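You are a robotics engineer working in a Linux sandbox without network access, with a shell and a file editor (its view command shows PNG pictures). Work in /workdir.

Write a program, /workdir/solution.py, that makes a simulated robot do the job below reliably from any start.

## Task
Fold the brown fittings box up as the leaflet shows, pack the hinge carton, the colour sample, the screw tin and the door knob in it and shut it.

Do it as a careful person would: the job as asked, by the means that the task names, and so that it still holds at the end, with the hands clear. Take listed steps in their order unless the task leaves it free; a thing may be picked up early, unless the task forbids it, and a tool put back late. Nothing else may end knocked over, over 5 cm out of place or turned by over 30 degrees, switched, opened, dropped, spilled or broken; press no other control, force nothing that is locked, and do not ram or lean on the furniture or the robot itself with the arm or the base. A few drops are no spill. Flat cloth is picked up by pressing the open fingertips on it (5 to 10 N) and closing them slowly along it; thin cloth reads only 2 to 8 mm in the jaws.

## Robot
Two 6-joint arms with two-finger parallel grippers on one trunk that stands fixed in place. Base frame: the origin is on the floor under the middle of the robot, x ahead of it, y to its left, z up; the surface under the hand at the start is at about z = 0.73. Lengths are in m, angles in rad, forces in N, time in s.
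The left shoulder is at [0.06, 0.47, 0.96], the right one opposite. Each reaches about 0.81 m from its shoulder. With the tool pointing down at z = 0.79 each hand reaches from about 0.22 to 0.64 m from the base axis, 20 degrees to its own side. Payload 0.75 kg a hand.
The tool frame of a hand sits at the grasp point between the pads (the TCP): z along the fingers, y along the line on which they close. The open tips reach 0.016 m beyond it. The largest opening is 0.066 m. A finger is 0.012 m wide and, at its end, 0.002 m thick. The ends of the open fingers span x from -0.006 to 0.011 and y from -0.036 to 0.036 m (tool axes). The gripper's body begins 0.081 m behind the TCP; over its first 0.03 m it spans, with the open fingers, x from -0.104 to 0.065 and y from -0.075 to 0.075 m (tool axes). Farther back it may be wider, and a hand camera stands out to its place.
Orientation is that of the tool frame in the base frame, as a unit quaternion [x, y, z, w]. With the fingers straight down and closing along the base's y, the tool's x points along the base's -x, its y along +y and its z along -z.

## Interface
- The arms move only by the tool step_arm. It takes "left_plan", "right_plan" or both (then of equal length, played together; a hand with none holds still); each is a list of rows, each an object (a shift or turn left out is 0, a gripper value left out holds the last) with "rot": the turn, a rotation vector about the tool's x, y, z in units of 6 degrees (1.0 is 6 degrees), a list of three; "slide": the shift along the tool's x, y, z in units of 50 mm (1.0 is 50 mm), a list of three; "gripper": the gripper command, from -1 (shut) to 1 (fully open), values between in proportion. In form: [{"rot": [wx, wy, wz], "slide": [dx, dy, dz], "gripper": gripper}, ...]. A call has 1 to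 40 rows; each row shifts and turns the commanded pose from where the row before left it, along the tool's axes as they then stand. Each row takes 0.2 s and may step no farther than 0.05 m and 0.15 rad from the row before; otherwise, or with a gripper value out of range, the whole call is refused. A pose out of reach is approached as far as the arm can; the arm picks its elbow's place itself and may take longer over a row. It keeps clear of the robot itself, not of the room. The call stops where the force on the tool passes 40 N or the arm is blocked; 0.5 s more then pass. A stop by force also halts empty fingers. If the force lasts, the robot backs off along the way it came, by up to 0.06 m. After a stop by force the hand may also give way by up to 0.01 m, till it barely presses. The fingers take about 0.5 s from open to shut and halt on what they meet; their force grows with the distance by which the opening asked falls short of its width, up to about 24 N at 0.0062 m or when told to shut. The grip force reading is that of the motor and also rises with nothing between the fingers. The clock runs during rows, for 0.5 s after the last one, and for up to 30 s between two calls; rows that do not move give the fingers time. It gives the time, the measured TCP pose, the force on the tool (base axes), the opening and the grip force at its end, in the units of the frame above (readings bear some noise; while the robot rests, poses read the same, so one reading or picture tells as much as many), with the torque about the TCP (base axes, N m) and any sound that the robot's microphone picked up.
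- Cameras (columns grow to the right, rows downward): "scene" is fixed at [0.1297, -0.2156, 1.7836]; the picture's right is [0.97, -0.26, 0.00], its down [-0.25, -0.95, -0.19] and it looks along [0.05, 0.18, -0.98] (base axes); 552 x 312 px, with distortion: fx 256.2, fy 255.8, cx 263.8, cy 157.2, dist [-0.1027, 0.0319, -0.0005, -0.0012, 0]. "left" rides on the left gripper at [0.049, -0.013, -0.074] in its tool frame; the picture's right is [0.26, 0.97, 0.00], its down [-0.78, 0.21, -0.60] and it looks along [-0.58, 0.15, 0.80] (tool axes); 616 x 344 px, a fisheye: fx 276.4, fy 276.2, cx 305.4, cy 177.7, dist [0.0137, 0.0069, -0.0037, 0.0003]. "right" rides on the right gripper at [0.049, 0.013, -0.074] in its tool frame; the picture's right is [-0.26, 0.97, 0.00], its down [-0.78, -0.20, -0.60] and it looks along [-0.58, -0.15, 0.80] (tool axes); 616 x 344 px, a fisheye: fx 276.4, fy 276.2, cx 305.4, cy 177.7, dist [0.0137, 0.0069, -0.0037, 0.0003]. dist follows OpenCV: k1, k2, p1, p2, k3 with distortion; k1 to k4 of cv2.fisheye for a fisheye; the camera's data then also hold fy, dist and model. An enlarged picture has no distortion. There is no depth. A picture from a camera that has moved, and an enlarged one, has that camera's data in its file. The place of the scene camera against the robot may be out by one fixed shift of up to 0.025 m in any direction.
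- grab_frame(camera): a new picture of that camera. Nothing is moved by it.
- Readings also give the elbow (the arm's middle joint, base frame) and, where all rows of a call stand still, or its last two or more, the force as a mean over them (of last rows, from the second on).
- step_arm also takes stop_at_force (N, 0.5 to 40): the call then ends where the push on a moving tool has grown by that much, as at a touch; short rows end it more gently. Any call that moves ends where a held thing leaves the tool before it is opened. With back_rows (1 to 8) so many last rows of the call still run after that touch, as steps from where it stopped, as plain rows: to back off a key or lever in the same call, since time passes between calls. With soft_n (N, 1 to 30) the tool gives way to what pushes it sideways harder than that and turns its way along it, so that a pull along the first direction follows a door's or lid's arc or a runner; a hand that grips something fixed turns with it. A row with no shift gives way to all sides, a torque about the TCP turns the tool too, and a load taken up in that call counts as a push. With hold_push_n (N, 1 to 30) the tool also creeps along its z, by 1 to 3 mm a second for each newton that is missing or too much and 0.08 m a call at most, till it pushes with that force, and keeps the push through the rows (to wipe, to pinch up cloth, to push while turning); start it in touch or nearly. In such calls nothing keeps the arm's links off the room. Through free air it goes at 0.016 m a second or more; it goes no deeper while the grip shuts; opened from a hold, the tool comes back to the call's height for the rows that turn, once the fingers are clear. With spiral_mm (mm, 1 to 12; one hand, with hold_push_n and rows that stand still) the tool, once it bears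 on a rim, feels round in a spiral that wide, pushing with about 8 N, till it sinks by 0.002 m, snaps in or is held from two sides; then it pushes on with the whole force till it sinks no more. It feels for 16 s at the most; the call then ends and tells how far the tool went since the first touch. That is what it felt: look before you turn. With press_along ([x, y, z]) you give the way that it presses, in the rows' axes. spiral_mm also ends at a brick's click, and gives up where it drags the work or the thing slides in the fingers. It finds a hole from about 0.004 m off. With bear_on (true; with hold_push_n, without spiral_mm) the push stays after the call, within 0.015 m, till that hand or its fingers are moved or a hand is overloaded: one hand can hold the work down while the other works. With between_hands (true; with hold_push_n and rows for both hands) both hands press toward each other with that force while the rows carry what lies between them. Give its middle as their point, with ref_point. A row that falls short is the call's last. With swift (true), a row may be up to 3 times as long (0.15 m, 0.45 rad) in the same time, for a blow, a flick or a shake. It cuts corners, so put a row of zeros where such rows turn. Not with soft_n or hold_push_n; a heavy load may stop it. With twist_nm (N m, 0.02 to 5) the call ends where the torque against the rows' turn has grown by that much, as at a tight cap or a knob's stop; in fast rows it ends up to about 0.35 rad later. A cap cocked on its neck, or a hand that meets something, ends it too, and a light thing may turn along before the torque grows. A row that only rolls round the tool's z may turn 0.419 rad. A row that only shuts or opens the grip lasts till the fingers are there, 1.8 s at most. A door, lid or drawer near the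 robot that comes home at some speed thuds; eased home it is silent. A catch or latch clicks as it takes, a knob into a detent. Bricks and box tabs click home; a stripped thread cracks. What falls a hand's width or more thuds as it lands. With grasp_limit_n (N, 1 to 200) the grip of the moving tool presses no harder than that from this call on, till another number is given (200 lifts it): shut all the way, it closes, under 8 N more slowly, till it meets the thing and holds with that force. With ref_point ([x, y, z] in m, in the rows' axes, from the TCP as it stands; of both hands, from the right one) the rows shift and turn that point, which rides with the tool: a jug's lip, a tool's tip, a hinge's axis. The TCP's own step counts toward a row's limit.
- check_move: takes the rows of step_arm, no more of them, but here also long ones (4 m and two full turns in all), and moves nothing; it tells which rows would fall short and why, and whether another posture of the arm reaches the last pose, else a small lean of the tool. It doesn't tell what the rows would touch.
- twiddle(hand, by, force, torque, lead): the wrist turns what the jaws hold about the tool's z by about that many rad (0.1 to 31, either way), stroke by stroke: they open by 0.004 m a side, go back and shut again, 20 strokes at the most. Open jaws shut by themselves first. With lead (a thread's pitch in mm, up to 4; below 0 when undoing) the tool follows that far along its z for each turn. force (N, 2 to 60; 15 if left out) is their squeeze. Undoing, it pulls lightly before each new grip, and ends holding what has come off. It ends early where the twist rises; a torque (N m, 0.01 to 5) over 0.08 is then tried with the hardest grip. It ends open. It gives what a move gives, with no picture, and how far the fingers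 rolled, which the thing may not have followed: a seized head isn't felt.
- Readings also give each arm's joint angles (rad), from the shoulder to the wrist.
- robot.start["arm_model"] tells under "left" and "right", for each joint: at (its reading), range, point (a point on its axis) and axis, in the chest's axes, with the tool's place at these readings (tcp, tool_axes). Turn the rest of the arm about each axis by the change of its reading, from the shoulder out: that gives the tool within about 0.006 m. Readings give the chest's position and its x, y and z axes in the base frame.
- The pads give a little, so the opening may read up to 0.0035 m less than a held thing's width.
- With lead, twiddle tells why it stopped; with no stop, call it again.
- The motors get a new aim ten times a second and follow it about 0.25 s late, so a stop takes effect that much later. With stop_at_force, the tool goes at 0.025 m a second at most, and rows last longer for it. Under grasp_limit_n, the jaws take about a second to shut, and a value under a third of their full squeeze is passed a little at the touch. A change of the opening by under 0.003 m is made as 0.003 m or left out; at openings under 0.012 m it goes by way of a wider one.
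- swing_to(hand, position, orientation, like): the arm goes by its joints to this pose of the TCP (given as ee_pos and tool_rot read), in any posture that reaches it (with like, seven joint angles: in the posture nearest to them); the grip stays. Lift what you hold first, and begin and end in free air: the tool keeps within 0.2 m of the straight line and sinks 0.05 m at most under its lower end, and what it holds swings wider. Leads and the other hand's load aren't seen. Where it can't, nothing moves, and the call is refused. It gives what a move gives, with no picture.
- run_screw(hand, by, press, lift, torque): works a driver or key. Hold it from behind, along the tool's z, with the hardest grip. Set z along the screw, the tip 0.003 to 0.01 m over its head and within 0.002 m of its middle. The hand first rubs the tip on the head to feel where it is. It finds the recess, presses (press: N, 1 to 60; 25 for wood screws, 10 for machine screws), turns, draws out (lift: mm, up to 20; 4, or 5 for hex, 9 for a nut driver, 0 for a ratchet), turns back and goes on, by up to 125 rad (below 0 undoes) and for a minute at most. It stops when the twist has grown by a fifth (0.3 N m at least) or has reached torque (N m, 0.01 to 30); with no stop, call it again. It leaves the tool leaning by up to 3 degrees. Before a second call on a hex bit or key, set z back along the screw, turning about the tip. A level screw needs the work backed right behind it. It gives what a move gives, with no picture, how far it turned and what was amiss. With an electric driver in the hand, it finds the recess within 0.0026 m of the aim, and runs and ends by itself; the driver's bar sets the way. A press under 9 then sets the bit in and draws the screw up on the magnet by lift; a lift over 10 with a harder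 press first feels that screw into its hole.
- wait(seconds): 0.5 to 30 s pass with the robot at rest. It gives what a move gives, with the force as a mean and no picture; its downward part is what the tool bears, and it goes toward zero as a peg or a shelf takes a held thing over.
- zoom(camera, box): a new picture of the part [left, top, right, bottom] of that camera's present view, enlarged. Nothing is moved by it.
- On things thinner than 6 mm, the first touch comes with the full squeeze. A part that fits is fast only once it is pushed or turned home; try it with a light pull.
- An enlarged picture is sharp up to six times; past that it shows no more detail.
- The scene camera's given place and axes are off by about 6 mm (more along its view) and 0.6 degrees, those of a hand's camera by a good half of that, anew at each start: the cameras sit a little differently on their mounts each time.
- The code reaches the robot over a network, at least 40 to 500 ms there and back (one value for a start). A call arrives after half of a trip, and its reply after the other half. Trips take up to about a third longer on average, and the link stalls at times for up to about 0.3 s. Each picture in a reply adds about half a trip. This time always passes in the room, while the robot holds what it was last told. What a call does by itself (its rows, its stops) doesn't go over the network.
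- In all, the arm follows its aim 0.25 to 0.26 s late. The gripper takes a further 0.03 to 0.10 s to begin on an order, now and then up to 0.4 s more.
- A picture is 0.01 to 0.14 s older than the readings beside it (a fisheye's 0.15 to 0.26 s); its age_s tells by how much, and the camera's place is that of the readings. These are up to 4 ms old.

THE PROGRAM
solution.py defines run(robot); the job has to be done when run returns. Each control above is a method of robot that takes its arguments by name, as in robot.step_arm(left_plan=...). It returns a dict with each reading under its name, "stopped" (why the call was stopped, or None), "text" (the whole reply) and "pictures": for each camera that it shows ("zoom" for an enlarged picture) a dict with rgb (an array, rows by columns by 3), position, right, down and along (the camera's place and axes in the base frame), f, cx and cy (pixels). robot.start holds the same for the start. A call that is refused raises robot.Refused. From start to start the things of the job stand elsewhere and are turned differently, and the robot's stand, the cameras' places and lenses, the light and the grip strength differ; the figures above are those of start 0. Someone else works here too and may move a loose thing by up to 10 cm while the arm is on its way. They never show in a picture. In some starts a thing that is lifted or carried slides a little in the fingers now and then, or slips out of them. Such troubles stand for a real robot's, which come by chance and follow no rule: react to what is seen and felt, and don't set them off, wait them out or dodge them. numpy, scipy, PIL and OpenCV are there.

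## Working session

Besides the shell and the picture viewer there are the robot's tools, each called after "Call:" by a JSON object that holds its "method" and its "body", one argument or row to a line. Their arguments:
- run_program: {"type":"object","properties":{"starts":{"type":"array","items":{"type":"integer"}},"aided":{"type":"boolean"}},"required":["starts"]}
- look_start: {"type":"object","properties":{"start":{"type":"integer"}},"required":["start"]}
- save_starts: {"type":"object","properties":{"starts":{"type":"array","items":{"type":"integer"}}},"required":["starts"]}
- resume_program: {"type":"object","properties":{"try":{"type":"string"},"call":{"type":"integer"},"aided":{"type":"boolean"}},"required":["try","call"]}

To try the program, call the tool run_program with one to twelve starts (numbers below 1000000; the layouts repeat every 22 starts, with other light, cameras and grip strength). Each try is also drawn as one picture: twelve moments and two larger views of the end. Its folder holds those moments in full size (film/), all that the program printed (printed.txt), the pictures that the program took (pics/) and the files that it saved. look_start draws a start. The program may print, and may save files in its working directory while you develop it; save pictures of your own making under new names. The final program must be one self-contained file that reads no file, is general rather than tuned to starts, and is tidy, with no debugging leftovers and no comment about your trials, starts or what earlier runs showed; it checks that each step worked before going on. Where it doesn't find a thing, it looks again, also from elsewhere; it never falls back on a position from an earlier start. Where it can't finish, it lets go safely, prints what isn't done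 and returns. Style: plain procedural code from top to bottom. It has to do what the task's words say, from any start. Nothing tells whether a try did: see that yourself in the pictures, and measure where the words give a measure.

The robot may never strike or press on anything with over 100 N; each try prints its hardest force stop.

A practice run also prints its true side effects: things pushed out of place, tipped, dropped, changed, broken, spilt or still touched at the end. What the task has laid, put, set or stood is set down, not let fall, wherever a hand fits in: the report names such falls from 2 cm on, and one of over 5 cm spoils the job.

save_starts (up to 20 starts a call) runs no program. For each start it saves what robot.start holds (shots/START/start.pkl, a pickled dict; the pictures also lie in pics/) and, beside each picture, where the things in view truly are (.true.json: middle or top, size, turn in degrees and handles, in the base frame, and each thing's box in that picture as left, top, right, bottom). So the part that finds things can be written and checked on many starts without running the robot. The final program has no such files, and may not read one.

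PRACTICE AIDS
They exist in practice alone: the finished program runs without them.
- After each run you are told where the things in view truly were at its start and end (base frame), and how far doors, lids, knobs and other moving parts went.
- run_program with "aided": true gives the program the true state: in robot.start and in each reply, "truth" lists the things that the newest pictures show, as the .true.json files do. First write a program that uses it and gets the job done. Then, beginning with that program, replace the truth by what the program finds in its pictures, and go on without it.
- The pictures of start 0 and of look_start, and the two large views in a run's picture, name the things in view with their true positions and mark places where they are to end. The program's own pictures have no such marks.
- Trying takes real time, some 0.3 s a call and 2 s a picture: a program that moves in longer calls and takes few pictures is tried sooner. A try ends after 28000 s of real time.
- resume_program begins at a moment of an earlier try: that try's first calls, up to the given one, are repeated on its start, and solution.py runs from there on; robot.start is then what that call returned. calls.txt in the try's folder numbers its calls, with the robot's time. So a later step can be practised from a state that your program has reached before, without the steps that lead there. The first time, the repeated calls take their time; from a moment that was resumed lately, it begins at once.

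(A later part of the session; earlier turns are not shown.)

```bash
cd /workdir && ls && ls dev && cat mk.sh lg.sh m.py && wc -l dev/*.py && cat dev/lib2.py
```

```text
dev
lg.sh
m.py
mk.sh
pics
runs
shots
solution.py
start0
tools.py
view
005_start17.pkl
005_start9.pkl
an1.py
an2.py
an3.py
an4.py
an5.py
an6.py
e1.py
e10.py
e11.py
e12.py
e2.py
e3.py
e4.py
e5.py
e6.py
e6b.py
e6c.py
e7.py
e8.py
e9.py
kin.py
lib0.py
lib1.py
lib2.py
ops.py
vis0.py
#!/bin/bash
# usage: mk.sh exp.py [state.pkl]
cd /workdir; python3 - "$@" <<'P'
import sys,base64
s=open('dev/lib2.py').read().replace('#KIN',open('dev/kin.py').read())+open('dev/ops.py').read()
if len(sys.argv)>2: s+='STATE=%r\n'%base64.b64encode(open(sys.argv[2],'rb').read())
open('solution.py','w').write(s+open(sys.argv[1]).read())
P
cd /tmp; python3 - <<'P'
import sys,pickle,json
sys.path.insert(0,'/workdir'); import solution as m
class R: start=pickle.load(open('/workdir/shots/9/start.pkl','rb'))
R.start['truth']=json.load(open('/workdir/shots/9/pics/000_scene.true.json'))['things']
m.S['dry']=1; m.run(R); print(open('log.txt').read())
P
#!/bin/bash
cd /workdir; date +%H:%M; grep -v -e settle $(ls -d runs/*|tail -1)/log.txt | sed -E "s/ (${1:-zzz})=-?[0-9.]+//g" | cut -c1-170
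import sys,glob,os
from tools import *
run=sorted(glob.glob('runs/*'))[-1] if not os.path.isdir('runs/'+sys.argv[1]) else 'runs/'+sys.argv[1]
a=[x for x in sys.argv[1:] if not os.path.isdir('runs/'+x)]
f=sorted(glob.glob(run+'/pics/*.png'),key=lambda s:int(os.path.basename(s).split('_')[0])); f=[x for x in f if not os.path.basename(x).startswith('000')]
f=eval('f['+a[0]+']'); cols=int(a[1]) if len(a)>1 else 3; fx=float(a[2]) if len(a)>2 else 0.9
mont(f,'view/a.png',cols,fx); print(run,len(f))
   14 dev/an1.py
   35 dev/an2.py
   18 dev/an3.py
   32 dev/an4.py
   24 dev/an5.py
   16 dev/an6.py
   21 dev/e1.py
   13 dev/e10.py
   19 dev/e11.py
    4 dev/e12.py
   22 dev/e2.py
   14 dev/e3.py
   26 dev/e4.py
   19 dev/e5.py
   21 dev/e6.py
   24 dev/e6b.py
   23 dev/e6c.py
   11 dev/e7.py
   22 dev/e8.py
   25 dev/e9.py
   24 dev/kin.py
   64 dev/lib0.py
   89 dev/lib1.py
  182 dev/lib2.py
  154 dev/ops.py
   49 dev/vis0.py
  965 total
import numpy as np, pickle, cv2, os, re
from scipy.spatial.transform import Rotation as Rot
np.set_printoptions(precision=4,suppress=True,linewidth=200)
HANDS=('left','right'); S={}
LOG=open('log.txt','w')
def log(*a): print(*a,file=LOG); LOG.flush()
def unit(v): v=np.array(v,float); return v/np.linalg.norm(v)
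def turn(axis,deg): return Rot.from_rotvec(unit(axis)*np.radians(deg)).as_matrix()
def frame(z,x):
    z=unit(z); x=unit(np.array(x,float)-np.dot(x,z)*z); return np.column_stack([x,np.cross(z,x),z])
def angle(R0,R1): return np.linalg.norm(Rot.from_matrix(R0.T@R1).as_rotvec())
sin=lambda a: np.sin(np.radians(a)); cos=lambda a: np.cos(np.radians(a))
#KIN
def friction(h,q):
    ax,pt,p,R=chain(h,q); r=lambda c:np.hypot(*(c-pt[0])[:2])
    g=9.8*(0.4*r(pt[2])+0.3*(r(pt[2])+r(pt[4]))+0.3*r(pt[4])+0.45*r(p-R[:,2]*0.095))
    return np.array([2.5,3+1.75*g,6.5,3.0,3.3,2.8])/1000,max(0,g-4.5)*np.array([0,-3.9,1.8,0,-1.7,0])/1000
def pose(h): return fk(h,joints(h)+S['off'][h])
def width(h): return S['last'][h+'_grip_width']*1000
def begin(robot,off):
    S.update(robot=robot,last=robot.start,off=off,n=0,w={h:66. for h in HANDS},press={})
    S['cmd']={h:fk(h,joints(h)) for h in HANDS}
    S['q']={h:joints(h)+off[h] for h in HANDS}; S['dir']={h:np.zeros(6) for h in HANDS}
    for k,v in (('trim',0),('sag',0),('fric',1)): S[k]={h:np.full(6,float(v)) for h in HANDS}
def mark(tag):
    report(tag)
    if S.get('dry'): return
    st={k:v for k,v in S.items() if k not in('robot','last','scene')}
    pickle.dump(st,open('state_%s.pkl'%tag,'wb')); log('MARK',tag,'call',S['n'])
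def restore(robot):
    import base64
    S.update(pickle.loads(base64.b64decode(STATE))); S.update(robot=robot,last=robot.start)
    if S.get('dry'): go(grip={h:S['w'][h] for h in HANDS})
def aim(h): return fk(h,S['q'][h])
def densify(start,way,v,w,g):
    out=[]; p0,R0,w0=start
    for p1,R1,w1 in way:
        w1=w0 if w1 is None else w1
        n=max(1,int(np.ceil(max(np.linalg.norm(p1-p0)/v,angle(R0,R1)/w,abs(w1-w0)/g)-1e-6)))
        rv=Rot.from_matrix(R0.T@R1).as_rotvec()
        out+=[(p0+(p1-p0)*i/n,R0@Rot.from_rotvec(rv*i/n).as_matrix(),w0+(w1-w0)*i/n) for i in range(1,n+1)]
        p0,R0,w0=p1,R1,w1
    return out
KP=np.array([85,230,220,40,120,20.])
def go(ways={},v=25,w=6,g=30,grip={},still=0,press={},free=False,**kw):
    S['press'].update(press); S['w'].update(grip)
    P={h:densify((*aim(h),S['w'][h]),way,v/1000,np.radians(w),g) for h,way in ways.items()}
    for h in list(grip)+list(press): P.setdefault(h,[(*aim(h),S['w'][h])])
    n=max(len(p) for p in P.values())+still
    for h in P: P[h]+=[P[h][-1]]*(n-len(P[h]))
    if S.get('dry'):
        for i in range(n):
            for h in P:
                q=ik(h,*P[h][i][:2],S['q'][h])
                if np.abs(q-S['q'][h]).max()>0.35: log('   jump',h,q-S['q'][h])
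                S['q'][h]=q; S['w'][h]=P[h][i][2]
            watch()
        S['rows']=S.get('rows',0)+n
        S['last']={h+k:v for h in HANDS for k,v in (('_joint angles',np.insert(S['q'][h]-S['off'][h],2,0)),('_grip_width',S['w'][h]/1000),('_wrist_force',np.zeros(3)))}
        return {'stopped':None}
    for h in P:
        ws=[r[2] for r in P[h]]
        for i in range(n-2,-1,-1):
            if abs(ws[i]-ws[i+1])<3.2 : ws[i]=ws[i+1]
        P[h]=[(p,R,wn) for (p,R,_),wn in zip(P[h],ws)]
    i=0
    while i<n:
        plans={}
        for h in P:
            p,R=S['cmd'][h]; rows=[]
            for pn,Rn,wn in P[h][i:i+40]:
                q=ik(h,pn,Rn,S['q'][h])
                if np.any(q<LIM[:,0]) or np.any(q>LIM[:,1]): log('LIMIT',h,q); raise RuntimeError('limit %s %s'%(h,q))
                dq=q-S['q'][h]; S['trim'][h]*=np.exp(-np.abs(dq)/0.1)
                d=S['dir'][h]=np.clip(S['dir'][h]+dq/0.002,-1,1); S['q'][h]=q; S['w'][h]=wn
                ax,pt,pp,RR=chain(h,q); Fp=S['A']@np.array(S['press'].get(h,(0,0,0)),float)
                if np.linalg.norm(Fp)>11: d=0*d
                pn,Rn=fk(h,q-S['off'][h]+d*friction(h,q)[0]+friction(h,q)[1]+S['trim'][h]+np.cross(ax,pp+RR[:,2]*0.016-pt)@Fp/KP)
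                rv=Rot.from_matrix(R.T@Rn).as_rotvec(); sl=R.T@(pn-p)
                k=min(1,0.148/max(np.linalg.norm(rv),1e-9),0.049/max(np.linalg.norm(sl),1e-9)); rv*=k; sl*=k
                rows.append({'slide':[float(a) for a in sl/0.05],'rot':[float(a) for a in rv/np.radians(6)],'gripper':float(np.clip(wn/33-1,-1,1))})
                p,R=p+R@sl,R@Rot.from_rotvec(rv).as_matrix()
            plans[h+'_plan']=rows; S['cmd'][h]=(p,R)
        r=S['robot'].step_arm(**plans,**kw); S['last']=r; S['n']+=1
        extra=[l for l in r['text'].split('\n') if not l.startswith(('left','right','chest','time_s','stops so far'))]
        if extra: log('   !!',str(extra)[:110])
        if r['stopped']:
            for h in HANDS:
                S['cmd'][h]=fk(h,joints(h))
                if h in P: S['q'][h]=joints(h)+S['off'][h]
                else: P[h]=[(*aim(h),S['w'][h])]*n
            if 'left the tool' in r['stopped']: i+=int(re.search(r'row (\d+)',r['stopped']).group(1))-1; continue
            S['stops']=S.get('stops',0)+1
            for h in P: S['press'][h]=(0,0,0)
            if 'stop_at_force' not in kw and S['stops']>2: raise RuntimeError(r['stopped'])
            return r
        i+=40
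    return r
def settle(h,tol=1.3):
    for i in range(3):
        err=(pose(h)[0]-aim(h)[0])*1000
        if S.get('dry') or np.hypot(*err[:2])<tol and abs(err[2])<2*tol: return
        e=S['q'][h]-S['off'][h]-joints(h); back=(e*S['dir'][h]<0)&(np.abs(e)>0.002)
        S['trim'][h]+=e*(e*S['dir'][h]>=0); S['dir'][h]=np.where(back,np.sign(e),S['dir'][h])
        go(grip={h:S['w'][h]}); log('     settle',err.round(1),((pose(h)[0]-aim(h)[0])*1000).round(1))
def bear(h,reading):
    for i in range(4):
        f=S['last'][h+'_wrist_force'][2]
        if S.get('dry') or abs(f-reading)<3: return
        go(press={h:(0,0,min(-2,S['press'][h][2]-(reading-f)/1.5))}); log('     bear',round(f),round(S['last'][h+'_wrist_force'][2]),round(S['press'][h][2],1))
def wait(t):
    if not S.get('dry'): S['last']=S['robot'].wait(seconds=t); S['n']+=1
def set_box(c,yaw):
    ey=np.array([-sin(yaw),cos(yaw),0]); v=-ey; u=np.cross(v,[0,0,1]); u*=np.sign(u[0])
    S['O']=np.array([c[0],c[1],0.73]); S['A']=np.column_stack([u,v,[0,0,1]])
def W(p): return S['O']+S['A']@np.array(p,float)/1000
def B(p): return S['A'].T@(p-S['O'])*1000
def ori(z,x): return frame(S['A']@np.array(z,float),S['A']@np.array(x,float))
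def spin(axis,deg,R): return turn(S['A']@np.array(axis,float),deg*np.linalg.det(S['A']))@R
def lean(tu,tv): return unit([np.tan(np.radians(tu)),np.tan(np.radians(tv)),-1])
def at(p,R,ref=(0,0,16),w=None): return W(p)-R@np.array(ref)/1000,R,w
def finger(R,toward,w=66,x=0): return np.array([x,np.sign(R[:,1]@(S['A']@np.array(toward,float)))*w/2,16])
def rep(tag,h,ref=(0,0,16)):
    if S.get('dry'): return
    p,R=pose(h); c=aim(h); ref=np.array(ref)/1000
    log(tag,h[0],'tip',B(p+R@ref).round(1),'err',(S['A'].T@(p+R@ref-c[0]-c[1]@ref)*1000).round(1),'rot',np.degrees(S['A'].T@Rot.from_matrix(R@c[1].T).as_rotvec()).round(1),'F',(S['A'].T@S['last'][h+'_wrist_force']).round(0),'w %.1f'%width(h))
def project(c,P):
    d=np.asarray(P,float)-c['position']; x,y,z=d@c['right'],d@c['down'],d@c['along']
    return np.stack([c['cx']+c['f']*x/z,c['cy']+c['f']*y/z],-1)
def things(r): return {t['name'].replace('brown fittings box','').strip() or 'box':t for t in r.get('truth',[])}
def look(tag,cams=('left','right'),P=None,half=0.25):
    if S.get('dry'): return {}
    T={}; rb=S['robot']
    for cam in cams:
        if cam=='zoom':
            if 'scene' not in S: S['scene']=rb.grab_frame(camera='scene')['pictures']['scene']; S['n']+=1
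            c=S['scene']; X=W(P or (0,0,0)); u,v=project(c,X); w=half*c['f']/((X-c['position'])@c['along'])
            r=rb.zoom(camera='scene',box=[max(0,u-w),max(0,v-w*0.57),min(552,u+w),min(312,v+w*0.57)])
        else: r=rb.grab_frame(camera=cam)
        S['n']+=1; T.update(things(r))
    b=T.get('box',{})
    log('#%d'%S['n'],tag,'box',b.get('centre'),b.get('yaw'),b.get('tilt'),' '.join('%s=%.1f'%(''.join(w[0] for w in n.split()) if ' ' in n else n,t['now']) for n,t in sorted(T.items()) if 'now' in t and abs(t['now'])>0.4))
    return T
def rebox(T):
    """exact box frame from the hinge truths"""
    if 'box' not in T: return
    b=T['box']; yaw=b['yaw']
    if 'lid' in T and abs(T['back wall']['now'] if 'back wall' in T else 9)<3:
        d=np.subtract(T['lid']['pivot'],b['centre']); y2=np.degrees(np.arctan2(-d[0],d[1])); yaw+=0.5*np.clip((y2-yaw+180)%360-180,-1,1)
    set_box(b['centre'],yaw)
OFF9={'left':np.radians([0.29,0.08,-0.05,-0.78,0.07,0.11]),'right':np.radians([-0.35,-0.1,-0.28,1.87,-0.91,-1.05])}
# ---- design-time clearance model
BOXES=np.array([[-30,30,-75,75,-111,-81],[-35,35,-35,35,-200,-111],[-120,-30,-24,24,-145,-85],[30,68,-33,33,-105,-70],[-28,28,-63,63,-81,-50]],float)
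def hand_points(w):
    P=[]
    for b in BOXES[:4]:
        g=np.stack(np.meshgrid(*[np.linspace(b[2*i],b[2*i+1],4) for i in range(3)]),-1).reshape(-1,3); P.append(g)
    for t in np.linspace(0,1,5):
        for s in (1,-1):
            for x in (1,-1):
                for o in (0,1): P.append([[x*(6+22*t),s*(w/2+o*(2+28*t)),16-71*t]])
    return np.vstack(P)/1000
def clearance():
    pts={h:aim(h)[0]+hand_points(S['w'][h])@aim(h)[1].T for h in HANDS}; best=1e9
    for h,o in (HANDS,HANDS[::-1]):
        p,R=aim(o); L=(pts[h]-p)@R*1000
        d=np.maximum(BOXES[None,:,0::2]-L[:,None],L[:,None]-BOXES[None,:,1::2])
        best=min(best,(np.linalg.norm(np.maximum(d,0),axis=2)+np.minimum(d.max(2),0)).min())
    out={'hands':best}
    for h in HANDS:
        q=S['q'][h]; pt=chain(h,q)[1]; n=h[0]
        out[n+'table']=(pts[h][:256,2].min()-0.73)*1000
        out[n+'plat']=np.maximum(pts[h][:,0]-0.16,pts[h][:,2]-0.83).min()*1000
        out[n+'reach']=(0.606-np.linalg.norm(pt[3]-pt[0]))*1000; out[n+'q4']=abs(q[4])*50
        out.update({n+'lim%d'%j:100*min(q[j]-LIM[j,0],LIM[j,1]-q[j]) for j in range(6)})
    return out
def watch():
    if not S.get('dry'): return
    m=S.setdefault('min',{})
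    for k,v in clearance().items(): m[k]=min(m.get(k,1e9),v)
def report(tag):
    if S.get('dry'): log('==',tag,{k:round(v) for k,v in S.pop('min',{}).items() if v<20},'rows',S.pop('rows',0))
```

```bash
cd /workdir && cat dev/ops.py
```

```text
UP=np.array([0,0,1.]); EU=np.array([1.,0,0]); EV=np.array([0,1.,0])
def role(h): return 1 if h==S['F'] else -1
def other(h): return HANDS[h=='left']
def upright(h,pitch,yaw=0):
    """fingers close along u; wrist leans to the hand's own end of the blank"""
    return spin(UP,yaw*role(h),ori(lean(0,-pitch*role(h)),(0,role(h),0)))
def natural(h,p,tilt=None):
    d=(p-shoulder(h))*[1,1,0]; r=np.linalg.norm(d); d/=r
    if tilt is None: tilt=np.clip(np.degrees(np.arcsin(np.clip((r-0.54)/0.216,0,1))),0,50)
    return frame(d*sin(tilt)-UP*cos(tilt),-d)
def rest(h): return at((-20,role(h)*(235 if h==S['F'] else 235),150),upright(h,15),w=66)
def rise(h,z=110):
    p,R=aim(h); return p+UP*max(0,z/1000+0.73-p[2]-R[2,2]*0.016),R,None
def over(wp,dz): return wp[0]+UP*dz/1000,wp[1],wp[2]
def hold(h,u,v,tilt=35,force=10):
    R=ori(lean(10,-tilt*role(h)),(0,role(h),0)); wp=at((u,v,2.6+6*sin(tilt+15)),R,w=0)
    go({h:[rise(h),over(wp,100),over(wp,10)]},free=True); go({h:[wp]},v=4,press={h:(0,0,-2)}); go(press={h:(0,0,-force)},still=1); rep('hold',h)
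def leave(h,home=True):
    go({h:[over((*aim(h),None),10),rise(h)]+([rest(h)] if home else [])},press={h:(0,0,0)})
def drag(centre,yaw):
    F,L=S['F'],other(S['F']); spots={F:(0,60,0),L:(0,-215,0)}
    O0,A0=S['O'],S['A']; centre=np.array(centre)+0.008*unit(centre-O0[:2]); a=(yaw-np.degrees(np.arctan2(A0[0,1],-A0[1,1]))+180)%360-180
    def place(h,t,dz=0):
        p=O0+(np.append(centre,0.73)-O0)*t+turn(UP,a*t)@A0@np.array(spots[h])/1000; R=natural(h,p)
        return p+UP*(2.6+dz+6*np.hypot(*R[:2,2]))/1000-R[:,2]*0.016,R,0
    go({h:[rise(h),place(h,0,100),place(h,0,10)] for h in HANDS},free=True); go({h:[place(h,0)] for h in HANDS},v=4)
    go(press={h:(0,0,-9) for h in HANDS},still=1)
    n=int(max(np.linalg.norm(place(h,1)[0]-place(h,0)[0]) for h in HANDS)/0.008)+2
    go({h:[place(h,t) for t in np.linspace(0,1,n)[1:]] for h in HANDS},still=1)
    set_box(centre,yaw)
    for h in HANDS: rep('dragged',h)
    go(press={h:(0,0,-3) for h in HANDS},still=1); go(press={h:(0,0,0) for h in HANDS})
    for h in HANDS: rep('eased',h)
    go({h:[place(h,1,10),place(h,1,110),rest(h)] for h in HANDS},free=True)
def within(h,wp,most=0.58):
    p,R,w=wp; tip=p+R[:,2]*0.016; d=tip-R[:,2]*0.216-shoulder(h); over=np.linalg.norm(d)-most
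    if over>0: R=turn(np.cross(d,UP),np.degrees(over/0.216))@R
    return tip-R[:,2]*0.016,R,w
def squeeze(h): return S['last'].get(h+'_grasp_force',9)
def see(tag,cams=('scene',)):
    T=look(tag,cams); rebox(T); S.setdefault('ang',{}).update({k:t['now'] for k,t in T.items() if 'now' in t}); return T
def pinch(h,crease,n,L,R0,bent,d=10.5,top=56,rho=-1.9,push=21,f=13):
    """one bite: the inner fingertip holds the parent panel d behind the crease; the outer one carries the flap's edge"""
    d=min(d,62.7-L*cos(bent)); n=np.array(n,float); axis=np.cross(UP,n); x=6*np.sign(-R0[2,0]) if abs(R0[2,0])>0.03 else 0
    def P(a,w,cmd=None,z=0): return at(np.array(crease)+n*(d+2)+UP*(3+z),spin(axis,a,R0),finger(R0,n,w+4,x),w if cmd is None else cmd)
    def show(t): log('  ',t,'w %.1f f %.1f'%(width(h),squeeze(h)),(S['A'].T@S['last'][h+'_wrist_force']).round(),'d %.1f'%((B(pose(h)[0]+pose(h)[1]@finger(R0,n,width(h),x)/1000)-crease)@n))
    def rolled(a0,a,w0,w1,cmd,z=0): return [P(a0+(a-a0)*t,w0+(w1-w0)*t,cmd,z) for t in np.linspace(0,1,int(abs(a-a0)/6)+2)[1:]]
    reach=L*cos(bent)+d; w0=min(66,reach+6); a=min(0,rho+bent/3)
    if np.linalg.norm(aim(h)[0]-P(a,w0)[0])>0.04: go({h:[rise(h),P(a,w0,z=100)]})
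    go({h:[P(a,w0,z=15),P(a,w0,z=6)]},still=1,grasp_limit_n=f); settle(h); go({h:[P(a,w0)]},v=3); go({h:[P(a,w0)]},press={h:-UP*push},still=1)
    if bent<36:
        go({h:[P(a,reach,reach-7)]},still=3); w=width(h); show('shut')
        go({h:rolled(a,20,w,w-1,w-8)},w=3.1); show('roll'); go({h:rolled(20,top,w-1,w-2,w-8)},w=3.1,press={h:-UP*(push-4)}); show('roll'); squeeze(h)>2 and wait(6); w=width(h)
        go({h:[P(top,w),P(top,min(66,w+12))]},g=5,press={h:-UP*14}); w=S['w'][h]
        go({h:[P(top,w,z=5)]+rolled(top,0,w,w,w,8)+[P(0,66,z=20)]},w=6.1,press={h:(0,0,0)})
    else:
        go({h:[P(a,reach),P(a,d+2)]},g=4,still=1,grasp_limit_n=200); show('closed')
        go({h:rolled(0,min(52,top),d+2,d-2,d-2)},w=3.1,press={h:-UP*(push-4)}); wait(12); show('over')
        go({h:rolled(min(52,top),10,d-2,d+4,d+4)+[P(5,45)]},g=6,press={h:-UP*14}); go({h:[P(5,45,z=8),P(5,45,z=70)]},press={h:(0,0,0)})
def fold(names,h,crease,n,L,R0,enough=55,**kw):
    for i in range(7):
        bent=sum(S.get('ang',{}).get(k,0) for k in names) if not S.get('dry') else (0,20,45,69)[i]
        if bent>enough: return
        if np.linalg.norm(W(np.array(crease)-np.array(n)*60)[0])<0.226 and not S.get('dry'): leave(h); drag((0.392,0.04),180); see('dragged')
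        pinch(h,crease,n,L,R0,bent,rho=(-1.9,-1.3,-2.6)[i%3],**kw); see(names[0],('scene',h))
    raise RuntimeError('no fold')
def side(s,h,pitch=8): return fold(['left side' if s>0 else 'right side'],h,(s*91.5,role(h)*55,0),(-s,0,0),51,upright(h,pitch,5*s))
def ear(s,h,top=152,r=36,z=38):
    """grasps the ear at hand h's end of side s and turns it about its crease"""
    e=role(h); C=np.array([s*91.5,e*83.3,z])
    def P(a,w,dz=0,out=0): return within(h,at(C+np.array([-s*sin(a)*r+s*out,e*cos(a)*r,dz]),spin(UP,s*e*a,R0),w=w))
    R0=upright(h,0); q=ik(h,*P(0,0)[:2],np.array([0.8,0.5,1.5,0,1.2,0]))
    for a in range(0,top+1,8): q=ik(h,*P(a,0)[:2],q)
    if abs(q[5])>2.95: R0=spin(UP,180,R0)
    go({h:[rise(h)]+rolling(h,P(-15,46,70))+[P(-15,46)]},w=8.4,grasp_limit_n=200); settle(h)
    go({h:[P(-15,0)]},g=9,still=2); log('   ear w %.1f'%width(h))
    go({h:[P(a,0) for a in np.linspace(-15,top,22)[1:]]},w=8.4); rep('ear',h); wait(10)
    go({h:[P(a,0) for a in np.linspace(top,90,10)[1:]]+[P(90,30),P(90,30,70)]},w=8.4,g=10); report('ear %d'%s); return see('ear',(h,other(h)))
def rolling(h,wp):
    """way to wp on which the wrist rolls the way that keeps it within its range"""
    p,R,w=rise(h); q0=ik(h,p,R,S['q'][h]); q1=ik(h,*wp[:2],np.array([0.8,0.5,1.5,0,1.2,0]))
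    return [(p+(wp[0]-p)*t,fk(h,q0+(q1-q0)*t)[1],wp[2]) for t in (0.25,0.5,0.75,1)]
def across(h,tilt,pitch=0):
    """fingers close along v; tilt leans the wrist toward the front"""
    return spin(EU,-tilt,ori(lean(pitch,0),(-1,0,0)))
def inner_point(a,b,s):
    return np.array([0,86.6,1.3])+sum(l*np.array([0,cos(t),sin(t)]) for l,t in ((51,a),(6.8,a+b/2),(s,a+b)))
def lift_front(h,b0=66):
    P=lambda a,b,w,s=31: at(inner_point(a,b,s),across(h,90-a-b),w=w)
    go({h:[rise(h),P(0,b0,40,100),P(0,b0,40)]},grasp_limit_n=200); go({h:[P(0,b0,0)]},still=3); log('   grip %.1f'%width(h))
    go({h:[P(75*t,b0+(42-b0)*t,0) for t in np.linspace(0,1,11)[1:]]}); look('lifted',(h,other(h)))
    go({h:[P(75-40*t,42+(b0-42)*t,0) for t in np.linspace(0,1,6)[1:]]+[P(35,b0,30),P(35,b0,30,80)]},g=10); return see('front',(h,other(h)))
def jaws(h,lo,up,cmd=None,u=0,pitch=0):
    d=np.subtract(up,lo); w=np.hypot(*d); m=np.add(up,lo)/2
    return at((u,*m),across(h,np.degrees(np.arctan2(d[1],-d[0])),pitch),w=w if cmd is None else cmd)
def roll_over(h):
    J=lambda *a,**k: jaws(h,*a,**k); cams=('scene',)
    def show(t): log('   w %.1f f %.0f'%(width(h),squeeze(h))); rep(t,h); look(t,cams)
    go({h:[over(J((193,19),(170,52)),70),J((193,19),(170,52))]})
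    go({h:[J((163,23),(140,56)),J((138,33),(115,66)),J((94,33),(69,66))]},v=8,still=1); show('a')
    go({h:[J((89,25),(52,50))]},v=5,w=4,still=1); show('b')
    go({h:[J((88.5,19),(50,32)),J((88.5,17),(55,20))]},v=5,w=4,still=1); show('c')
    go({h:[J((88.5,21),(68,25))]},v=4,w=4,still=1); show('d')
    go({h:[J((88.5,22),(77.5,24))]},v=4,w=4,g=4,still=3); show('e')
    go({h:[J((88.5,20),(78.5,20),0)]},v=4,w=4,g=4,still=3); show('e')
    go(press={h:(0,0,-15)},still=3); show('f')
    go({h:[(*aim(h),13)]},press={h:(0,0,0)},still=2,g=5); show('light')
    go({h:[(*aim(h),40)]},still=2,g=5); go({h:[rise(h)]}); show('open')
def sweep(s,h,bent=70,t=12):
    """pushes side s over and down with the outer finger, far enough for it to spring back to upright"""
    R=upright(h,10); ref=finger(R,(s,0,0),50)
    P=lambda d,z: within(h,at((s*(91.5-d),role(h)*35,z),R,ref,50)); d0=-51*cos(bent)-10; z0=min(36,51*sin(bent)-12)
    go({h:[rise(h),P(d0,90),P(d0,z0)]},grasp_limit_n=200); go({h:[P(0,40),P(20,38),P(31,31),P(37,25)]},v=8)
    N=np.array([-s*0.4,0,-0.92])
    for f in (4,9,13,16,19,22,25,28):
        go({h:[P(39,22)]},press={h:N*f},still=2); p=B(pose(h)[0]+pose(h)[1]@ref/1000); a=180-np.degrees(np.arctan2(p[2]-2.8,91.5-s*p[0])); log('   press',f,round(a,1)); look('swept',(other(h),))
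        if S.get('dry') or a>147: break
    go(press={h:N*f*0.55}); wait(t); look('swept',(other(h),))
    go({h:[P(33,30),P(18,40),P(-5,50),P(-10,90)]},v=12,press={h:(0,0,0)}); see('side',(other(h),))
def slope(a): return np.array([0,-cos(a),sin(a)])
def lid_point(a,b,s,c=0,f=0): return np.array([0,-86.6,1.3])+51*slope(a)+s*slope(a+b)+f*slope(a+b+c)
def tilted(p,t): c=np.array([0,87.9,0]); return c+turn(EU,-t)@(np.array(p)-c)
def front_grip(h,t,w,dz=0): return at(tilted((0,83.2,16+dz),t),across(h,t),w=w)
def flap_grip(h,a,b,c,w,f=20,t=0,off=0): return within(h,at(tilted(lid_point(a,b,163,c,f),t),across(h,a+b+c+t+off-90),w=w))
def ang(k): return S['ang'].get(k,0) if not S.get('dry') else {'back wall':50,'lid':5}.get(k,0)
def back_up(F,L,t=18):
    go({F:[rise(F),front_grip(F,0,34,70),front_grip(F,0,34)]},grasp_limit_n=200); go({F:[front_grip(F,0,0)]},g=6,still=2); log('   wall %.1f'%width(F))
    G=lambda w,f=20: flap_grip(L,-3,-2,0,w,f,t,10)
    go({L:[rise(L)]+rolling(L,over(G(60,80),40))})
    go({F:[front_grip(F,x,0) for x in np.linspace(0,t,7)[1:]]},w=3); see('tilted',(L,))
    go({L:[G(60,80),G(60)]}); go({L:[G(0)]},g=10,still=2); log('   flap %.1f'%width(L))
    n=np.linspace(0,1,13)[1:]
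    go({F:[front_grip(F,t*(1-x),0) for x in n],L:[flap_grip(L,-3+33*x,-2*(1-x),0,0,20,t*(1-x),10*(1-x)) for x in n]},v=60); look('30',(F,))
    go({L:[flap_grip(L,a,0,0,0) for a in np.linspace(30,90,13)[1:]]}); wait(8); look('90',('scene',))
    go({L:[flap_grip(L,a,0,0,0) for a in np.linspace(90,52,8)[1:]]+[flap_grip(L,52,0,0,40),flap_grip(L,52,0,0,40,90)]},g=10); see('back',('scene',L))
def wing(s,h,top=147,t=32,cone=20):
    a,b=ang('back wall'),ang('lid'); es=slope(a+b); en=slope(a+b+90); C=lid_point(a,b,124)+s*87*EU
    def P(x,w,back=0):
        out=s*EU*cos(x)+en*sin(x); z=-(es*cos(cone)+out*sin(cone))
        return at(C+t*out-z*back,ori(z,out*flip),w=w)
    best=[]
    for flip in (1,-1):
        q=ik(h,*P(0,0)[:2],np.array([0.8,0.5,1.5,0,1.2,0])); worst=abs(q[5])
        for x in range(0,top+1,8): q=ik(h,*P(x,0)[:2],q); worst=max(worst,abs(q[5]))
        best.append((worst,flip))
    flip=min(best)[1]
    go({h:rolling(h,P(0,50,100))+[P(0,50)]},w=8.4); go({h:[P(0,0)]},g=9,still=2); log('   wing %.1f'%width(h))
    go({h:[P(x,0) for x in np.linspace(0,top,22)[1:]]},w=8.4); rep('wing',h); wait(10); look('turned',('scene',))
    go({h:[P(x,0) for x in np.linspace(top,88,10)[1:]]+[P(88,26),P(88,26,100)]},w=8.4,g=10); report('wing %d'%s); see('wing',('scene',h))
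def flap(h,top=105,low=28):
    a,b=ang('back wall'),ang('lid'); G=lambda a,c,w,f=24: flap_grip(h,a,b,c,w,f)
    go({h:rolling(h,G(a,0,50,110))+[G(a,0,50)]},w=8.4); go({h:[G(a,0,0)]},g=9,still=2); log('   flap %.1f'%width(h))
    go({h:[G(a+(low-b-a)*x,top*x,0) for x in np.linspace(0,1,15)[1:]]},w=7); rep('flap',h); wait(10); look('turned',('scene',))
    go({h:[G(low-b+(a+b-low)*x,top+(62-top)*x,0) for x in np.linspace(0,1,8)[1:]]+[G(a,62,30),G(a,62,30,80)]},w=7,g=10); see('flap',('scene',h))
```

```bash
cd /workdir && cat dev/kin.py dev/e7.py dev/e10.py dev/e11.py dev/e12.py
```

```text
SIDE={'left':1.0,'right':-1.0}
UPPER,BEND,FORE,HAND=0.30594,0.19611,0.30,0.2
LIM=np.array([[-3.05,3.05],[-1.815,1.22],[0.25,3.1],[-3.05,3.05],[-1.83,2.19],[-3.05,3.05]])
def rx(a): c,s=np.cos(a),np.sin(a); return np.array([[1,0,0],[0,c,-s],[0,s,c]])
def ry(a): c,s=np.cos(a),np.sin(a); return np.array([[c,0,s],[0,1,0],[-s,0,c]])
def rz(a): c,s=np.cos(a),np.sin(a); return np.array([[c,-s,0],[s,c,0],[0,0,1]])
def shoulder(h): return np.array([0.06,0.47*SIDE[h],0.96])
def chain(h,q):
    s=-SIDE[h]; A=rz(s*q[0]); sh=shoulder(h)
    el=sh+A@ry(q[1]+BEND)[:,2]*UPPER; B=A@ry(q[1]+q[2]); wr=el+B[:,2]*FORE
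    C=B@rz(s*q[3]); R=C@ry(q[4])@rz(s*q[5])
    return np.array([[0,0,s],A[:,1],A[:,1],s*B[:,2],C[:,1],s*R[:,2]]),np.array([sh,sh,el,wr,wr,wr]),wr+R[:,2]*HAND,R
def fk(h,q): return chain(h,q)[2:]
def ik(h,p,R,near):
    s=-SIDE[h]; d=p-R[:,2]*HAND-shoulder(h); L=np.linalg.norm(d); r=np.hypot(d[0],d[1])
    c=(L*L-UPPER**2-FORE**2)/(2*UPPER*FORE); e=np.arccos(np.clip(c,-1,1))
    q0=s*np.arctan2(d[1],d[0]); q1=np.arctan2(r,d[2])-np.arctan2(FORE*np.sin(e),UPPER+FORE*np.cos(e))-BEND; q2=e+BEND
    M=(rz(s*q0)@ry(q1+q2)).T@R; best=None
    for f in (1,-1):
        q=np.array([q0,q1,q2,s*np.arctan2(f*M[1,2],f*M[0,2]),f*np.arccos(np.clip(M[2,2],-1,1)),s*np.arctan2(f*M[2,1],-f*M[2,0])])
        q=near+(q-near+np.pi)%(2*np.pi)-np.pi
        if best is None or np.abs(q-near).sum()<np.abs(best-near).sum(): best=q
    return best
def joints(h,r=None): return np.array((r or S['last'])[h+'_joint angles'])[[0,1,3,4,5,6]]
def run(robot):
    begin(robot,OFF9); rebox(things(robot.start)); F=S['F']='left'; L='right'
    for i in range(2):
        drag((0.385,0.04),180); rebox(look('dragged',(L,)))
        if np.linalg.norm(S['O'][:2]-(0.385,0.04))<0.008: break
    mark('drag')
    rebox(side(1,F,8)); mark('far')
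    rebox(side(-1,F,8)); mark('near')
    hold(L,0,-45); rebox(look('held',(L,))); mark('hold')
    rebox(ear(1,F)); mark('ear1')
    rebox(ear(-1,F)); mark('ear2')
def run(robot):
    restore(robot); F,L='left','right'
    see('')
    go({F:[rise(F),rest(F)]}); hold(L,0,-115,force=20); see('held',(L,))
    sweep(1,F,t=12); sweep(-1,F,t=12); mark('swept')
    ear(1,F); ear(-1,F); mark('fears')
    go({F:[rise(F)]+rolling(F,rest(F))}); leave(L); hold(F,0,110,force=20); see('held',(F,))
    ear(1,L); ear(-1,L); mark('ears')
    go({L:[rise(L)]+rolling(L,rest(L))}); leave(F,False)
    fold(['inner wall','wall top'],F,(0,144.4,0),(0,-1,0),49,across(F,0,8),d=10,top=46,enough=35); mark('inner')
    go({F:[rise(F),over(at((0,170,110),across(F,10)),0)]}); hold(L,0,-105,force=20); see('held',(L,))
    lift_front(F,S['ang']['inner wall']+S['ang']['wall top'] if not S.get('dry') else 45); mark('lifted')
    roll_over(F); mark('rolled')
def run(robot):
    restore(robot); h,L='left','right'; see('')
    J=lambda *a,**k: jaws(h,*a,u=35,pitch=-10,**k)
    def show(t): log('   w %.1f f %.0f'%(width(h),squeeze(h))); rep(t,h); look(t,('scene',))
    go({h:[over(J((213,19),(190,52)),70),J((213,19),(190,52))]},grasp_limit_n=200)
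    go({h:[J((163,23),(140,56)),J((138,33),(115,66)),J((94,33),(69,66))]},v=8,still=1); show('a')
    go({h:[J((89,25),(52,50))]},v=5,w=4,still=1); show('b')
    go({h:[J((88.5,19),(50,32)),J((88.5,15),(50,18))]},v=5,w=4,still=1); show('c')
    go({h:[J((88.5,12),(42,16)),J((88.5,10),(42,11))]},v=4,w=4,still=1); show('c')
    go({h:[J((88.5,12),(68,13))]},v=4,w=4,still=1); show('d')
    go({h:[J((88.5,12),(78.5,12),0)]},v=4,w=4,g=4,still=3); show('e')
    go(press={h:(0,0,-10)},still=3); show('f')
    go(grip={h:0},still=3,grasp_limit_n=6,press={h:(0,0,-5)}); show('light')
    R=ori(lean(25,33),(0,-1,0)); wp=at((-60,84,58),R,w=0)
    go({L:[over((*aim(L),None),10),rise(L,120),over(wp,60),over(wp,12)]},press={L:(0,0,0)}); settle(L); go({L:[wp]},v=4); mark('top')
    for f in (5,10,16,22,28):
        go(press={L:(0,0,-f)},still=2); rep('top',L); show('p%d'%f)
    go({L:[over(wp,60),rest(L)]},press={L:(0,0,0)})
    go({h:[(*aim(h),40)]},still=2,g=5,press={h:(0,0,0)}); go({h:[rise(h)]}); show('open'); mark('rolled')
def run(robot):
    restore(robot); F,L='left','right'; see('')
    back_up(F,L); mark('back')
    wing(1,L); wing(-1,L); mark('wings'); flap(L); mark('flap')
```

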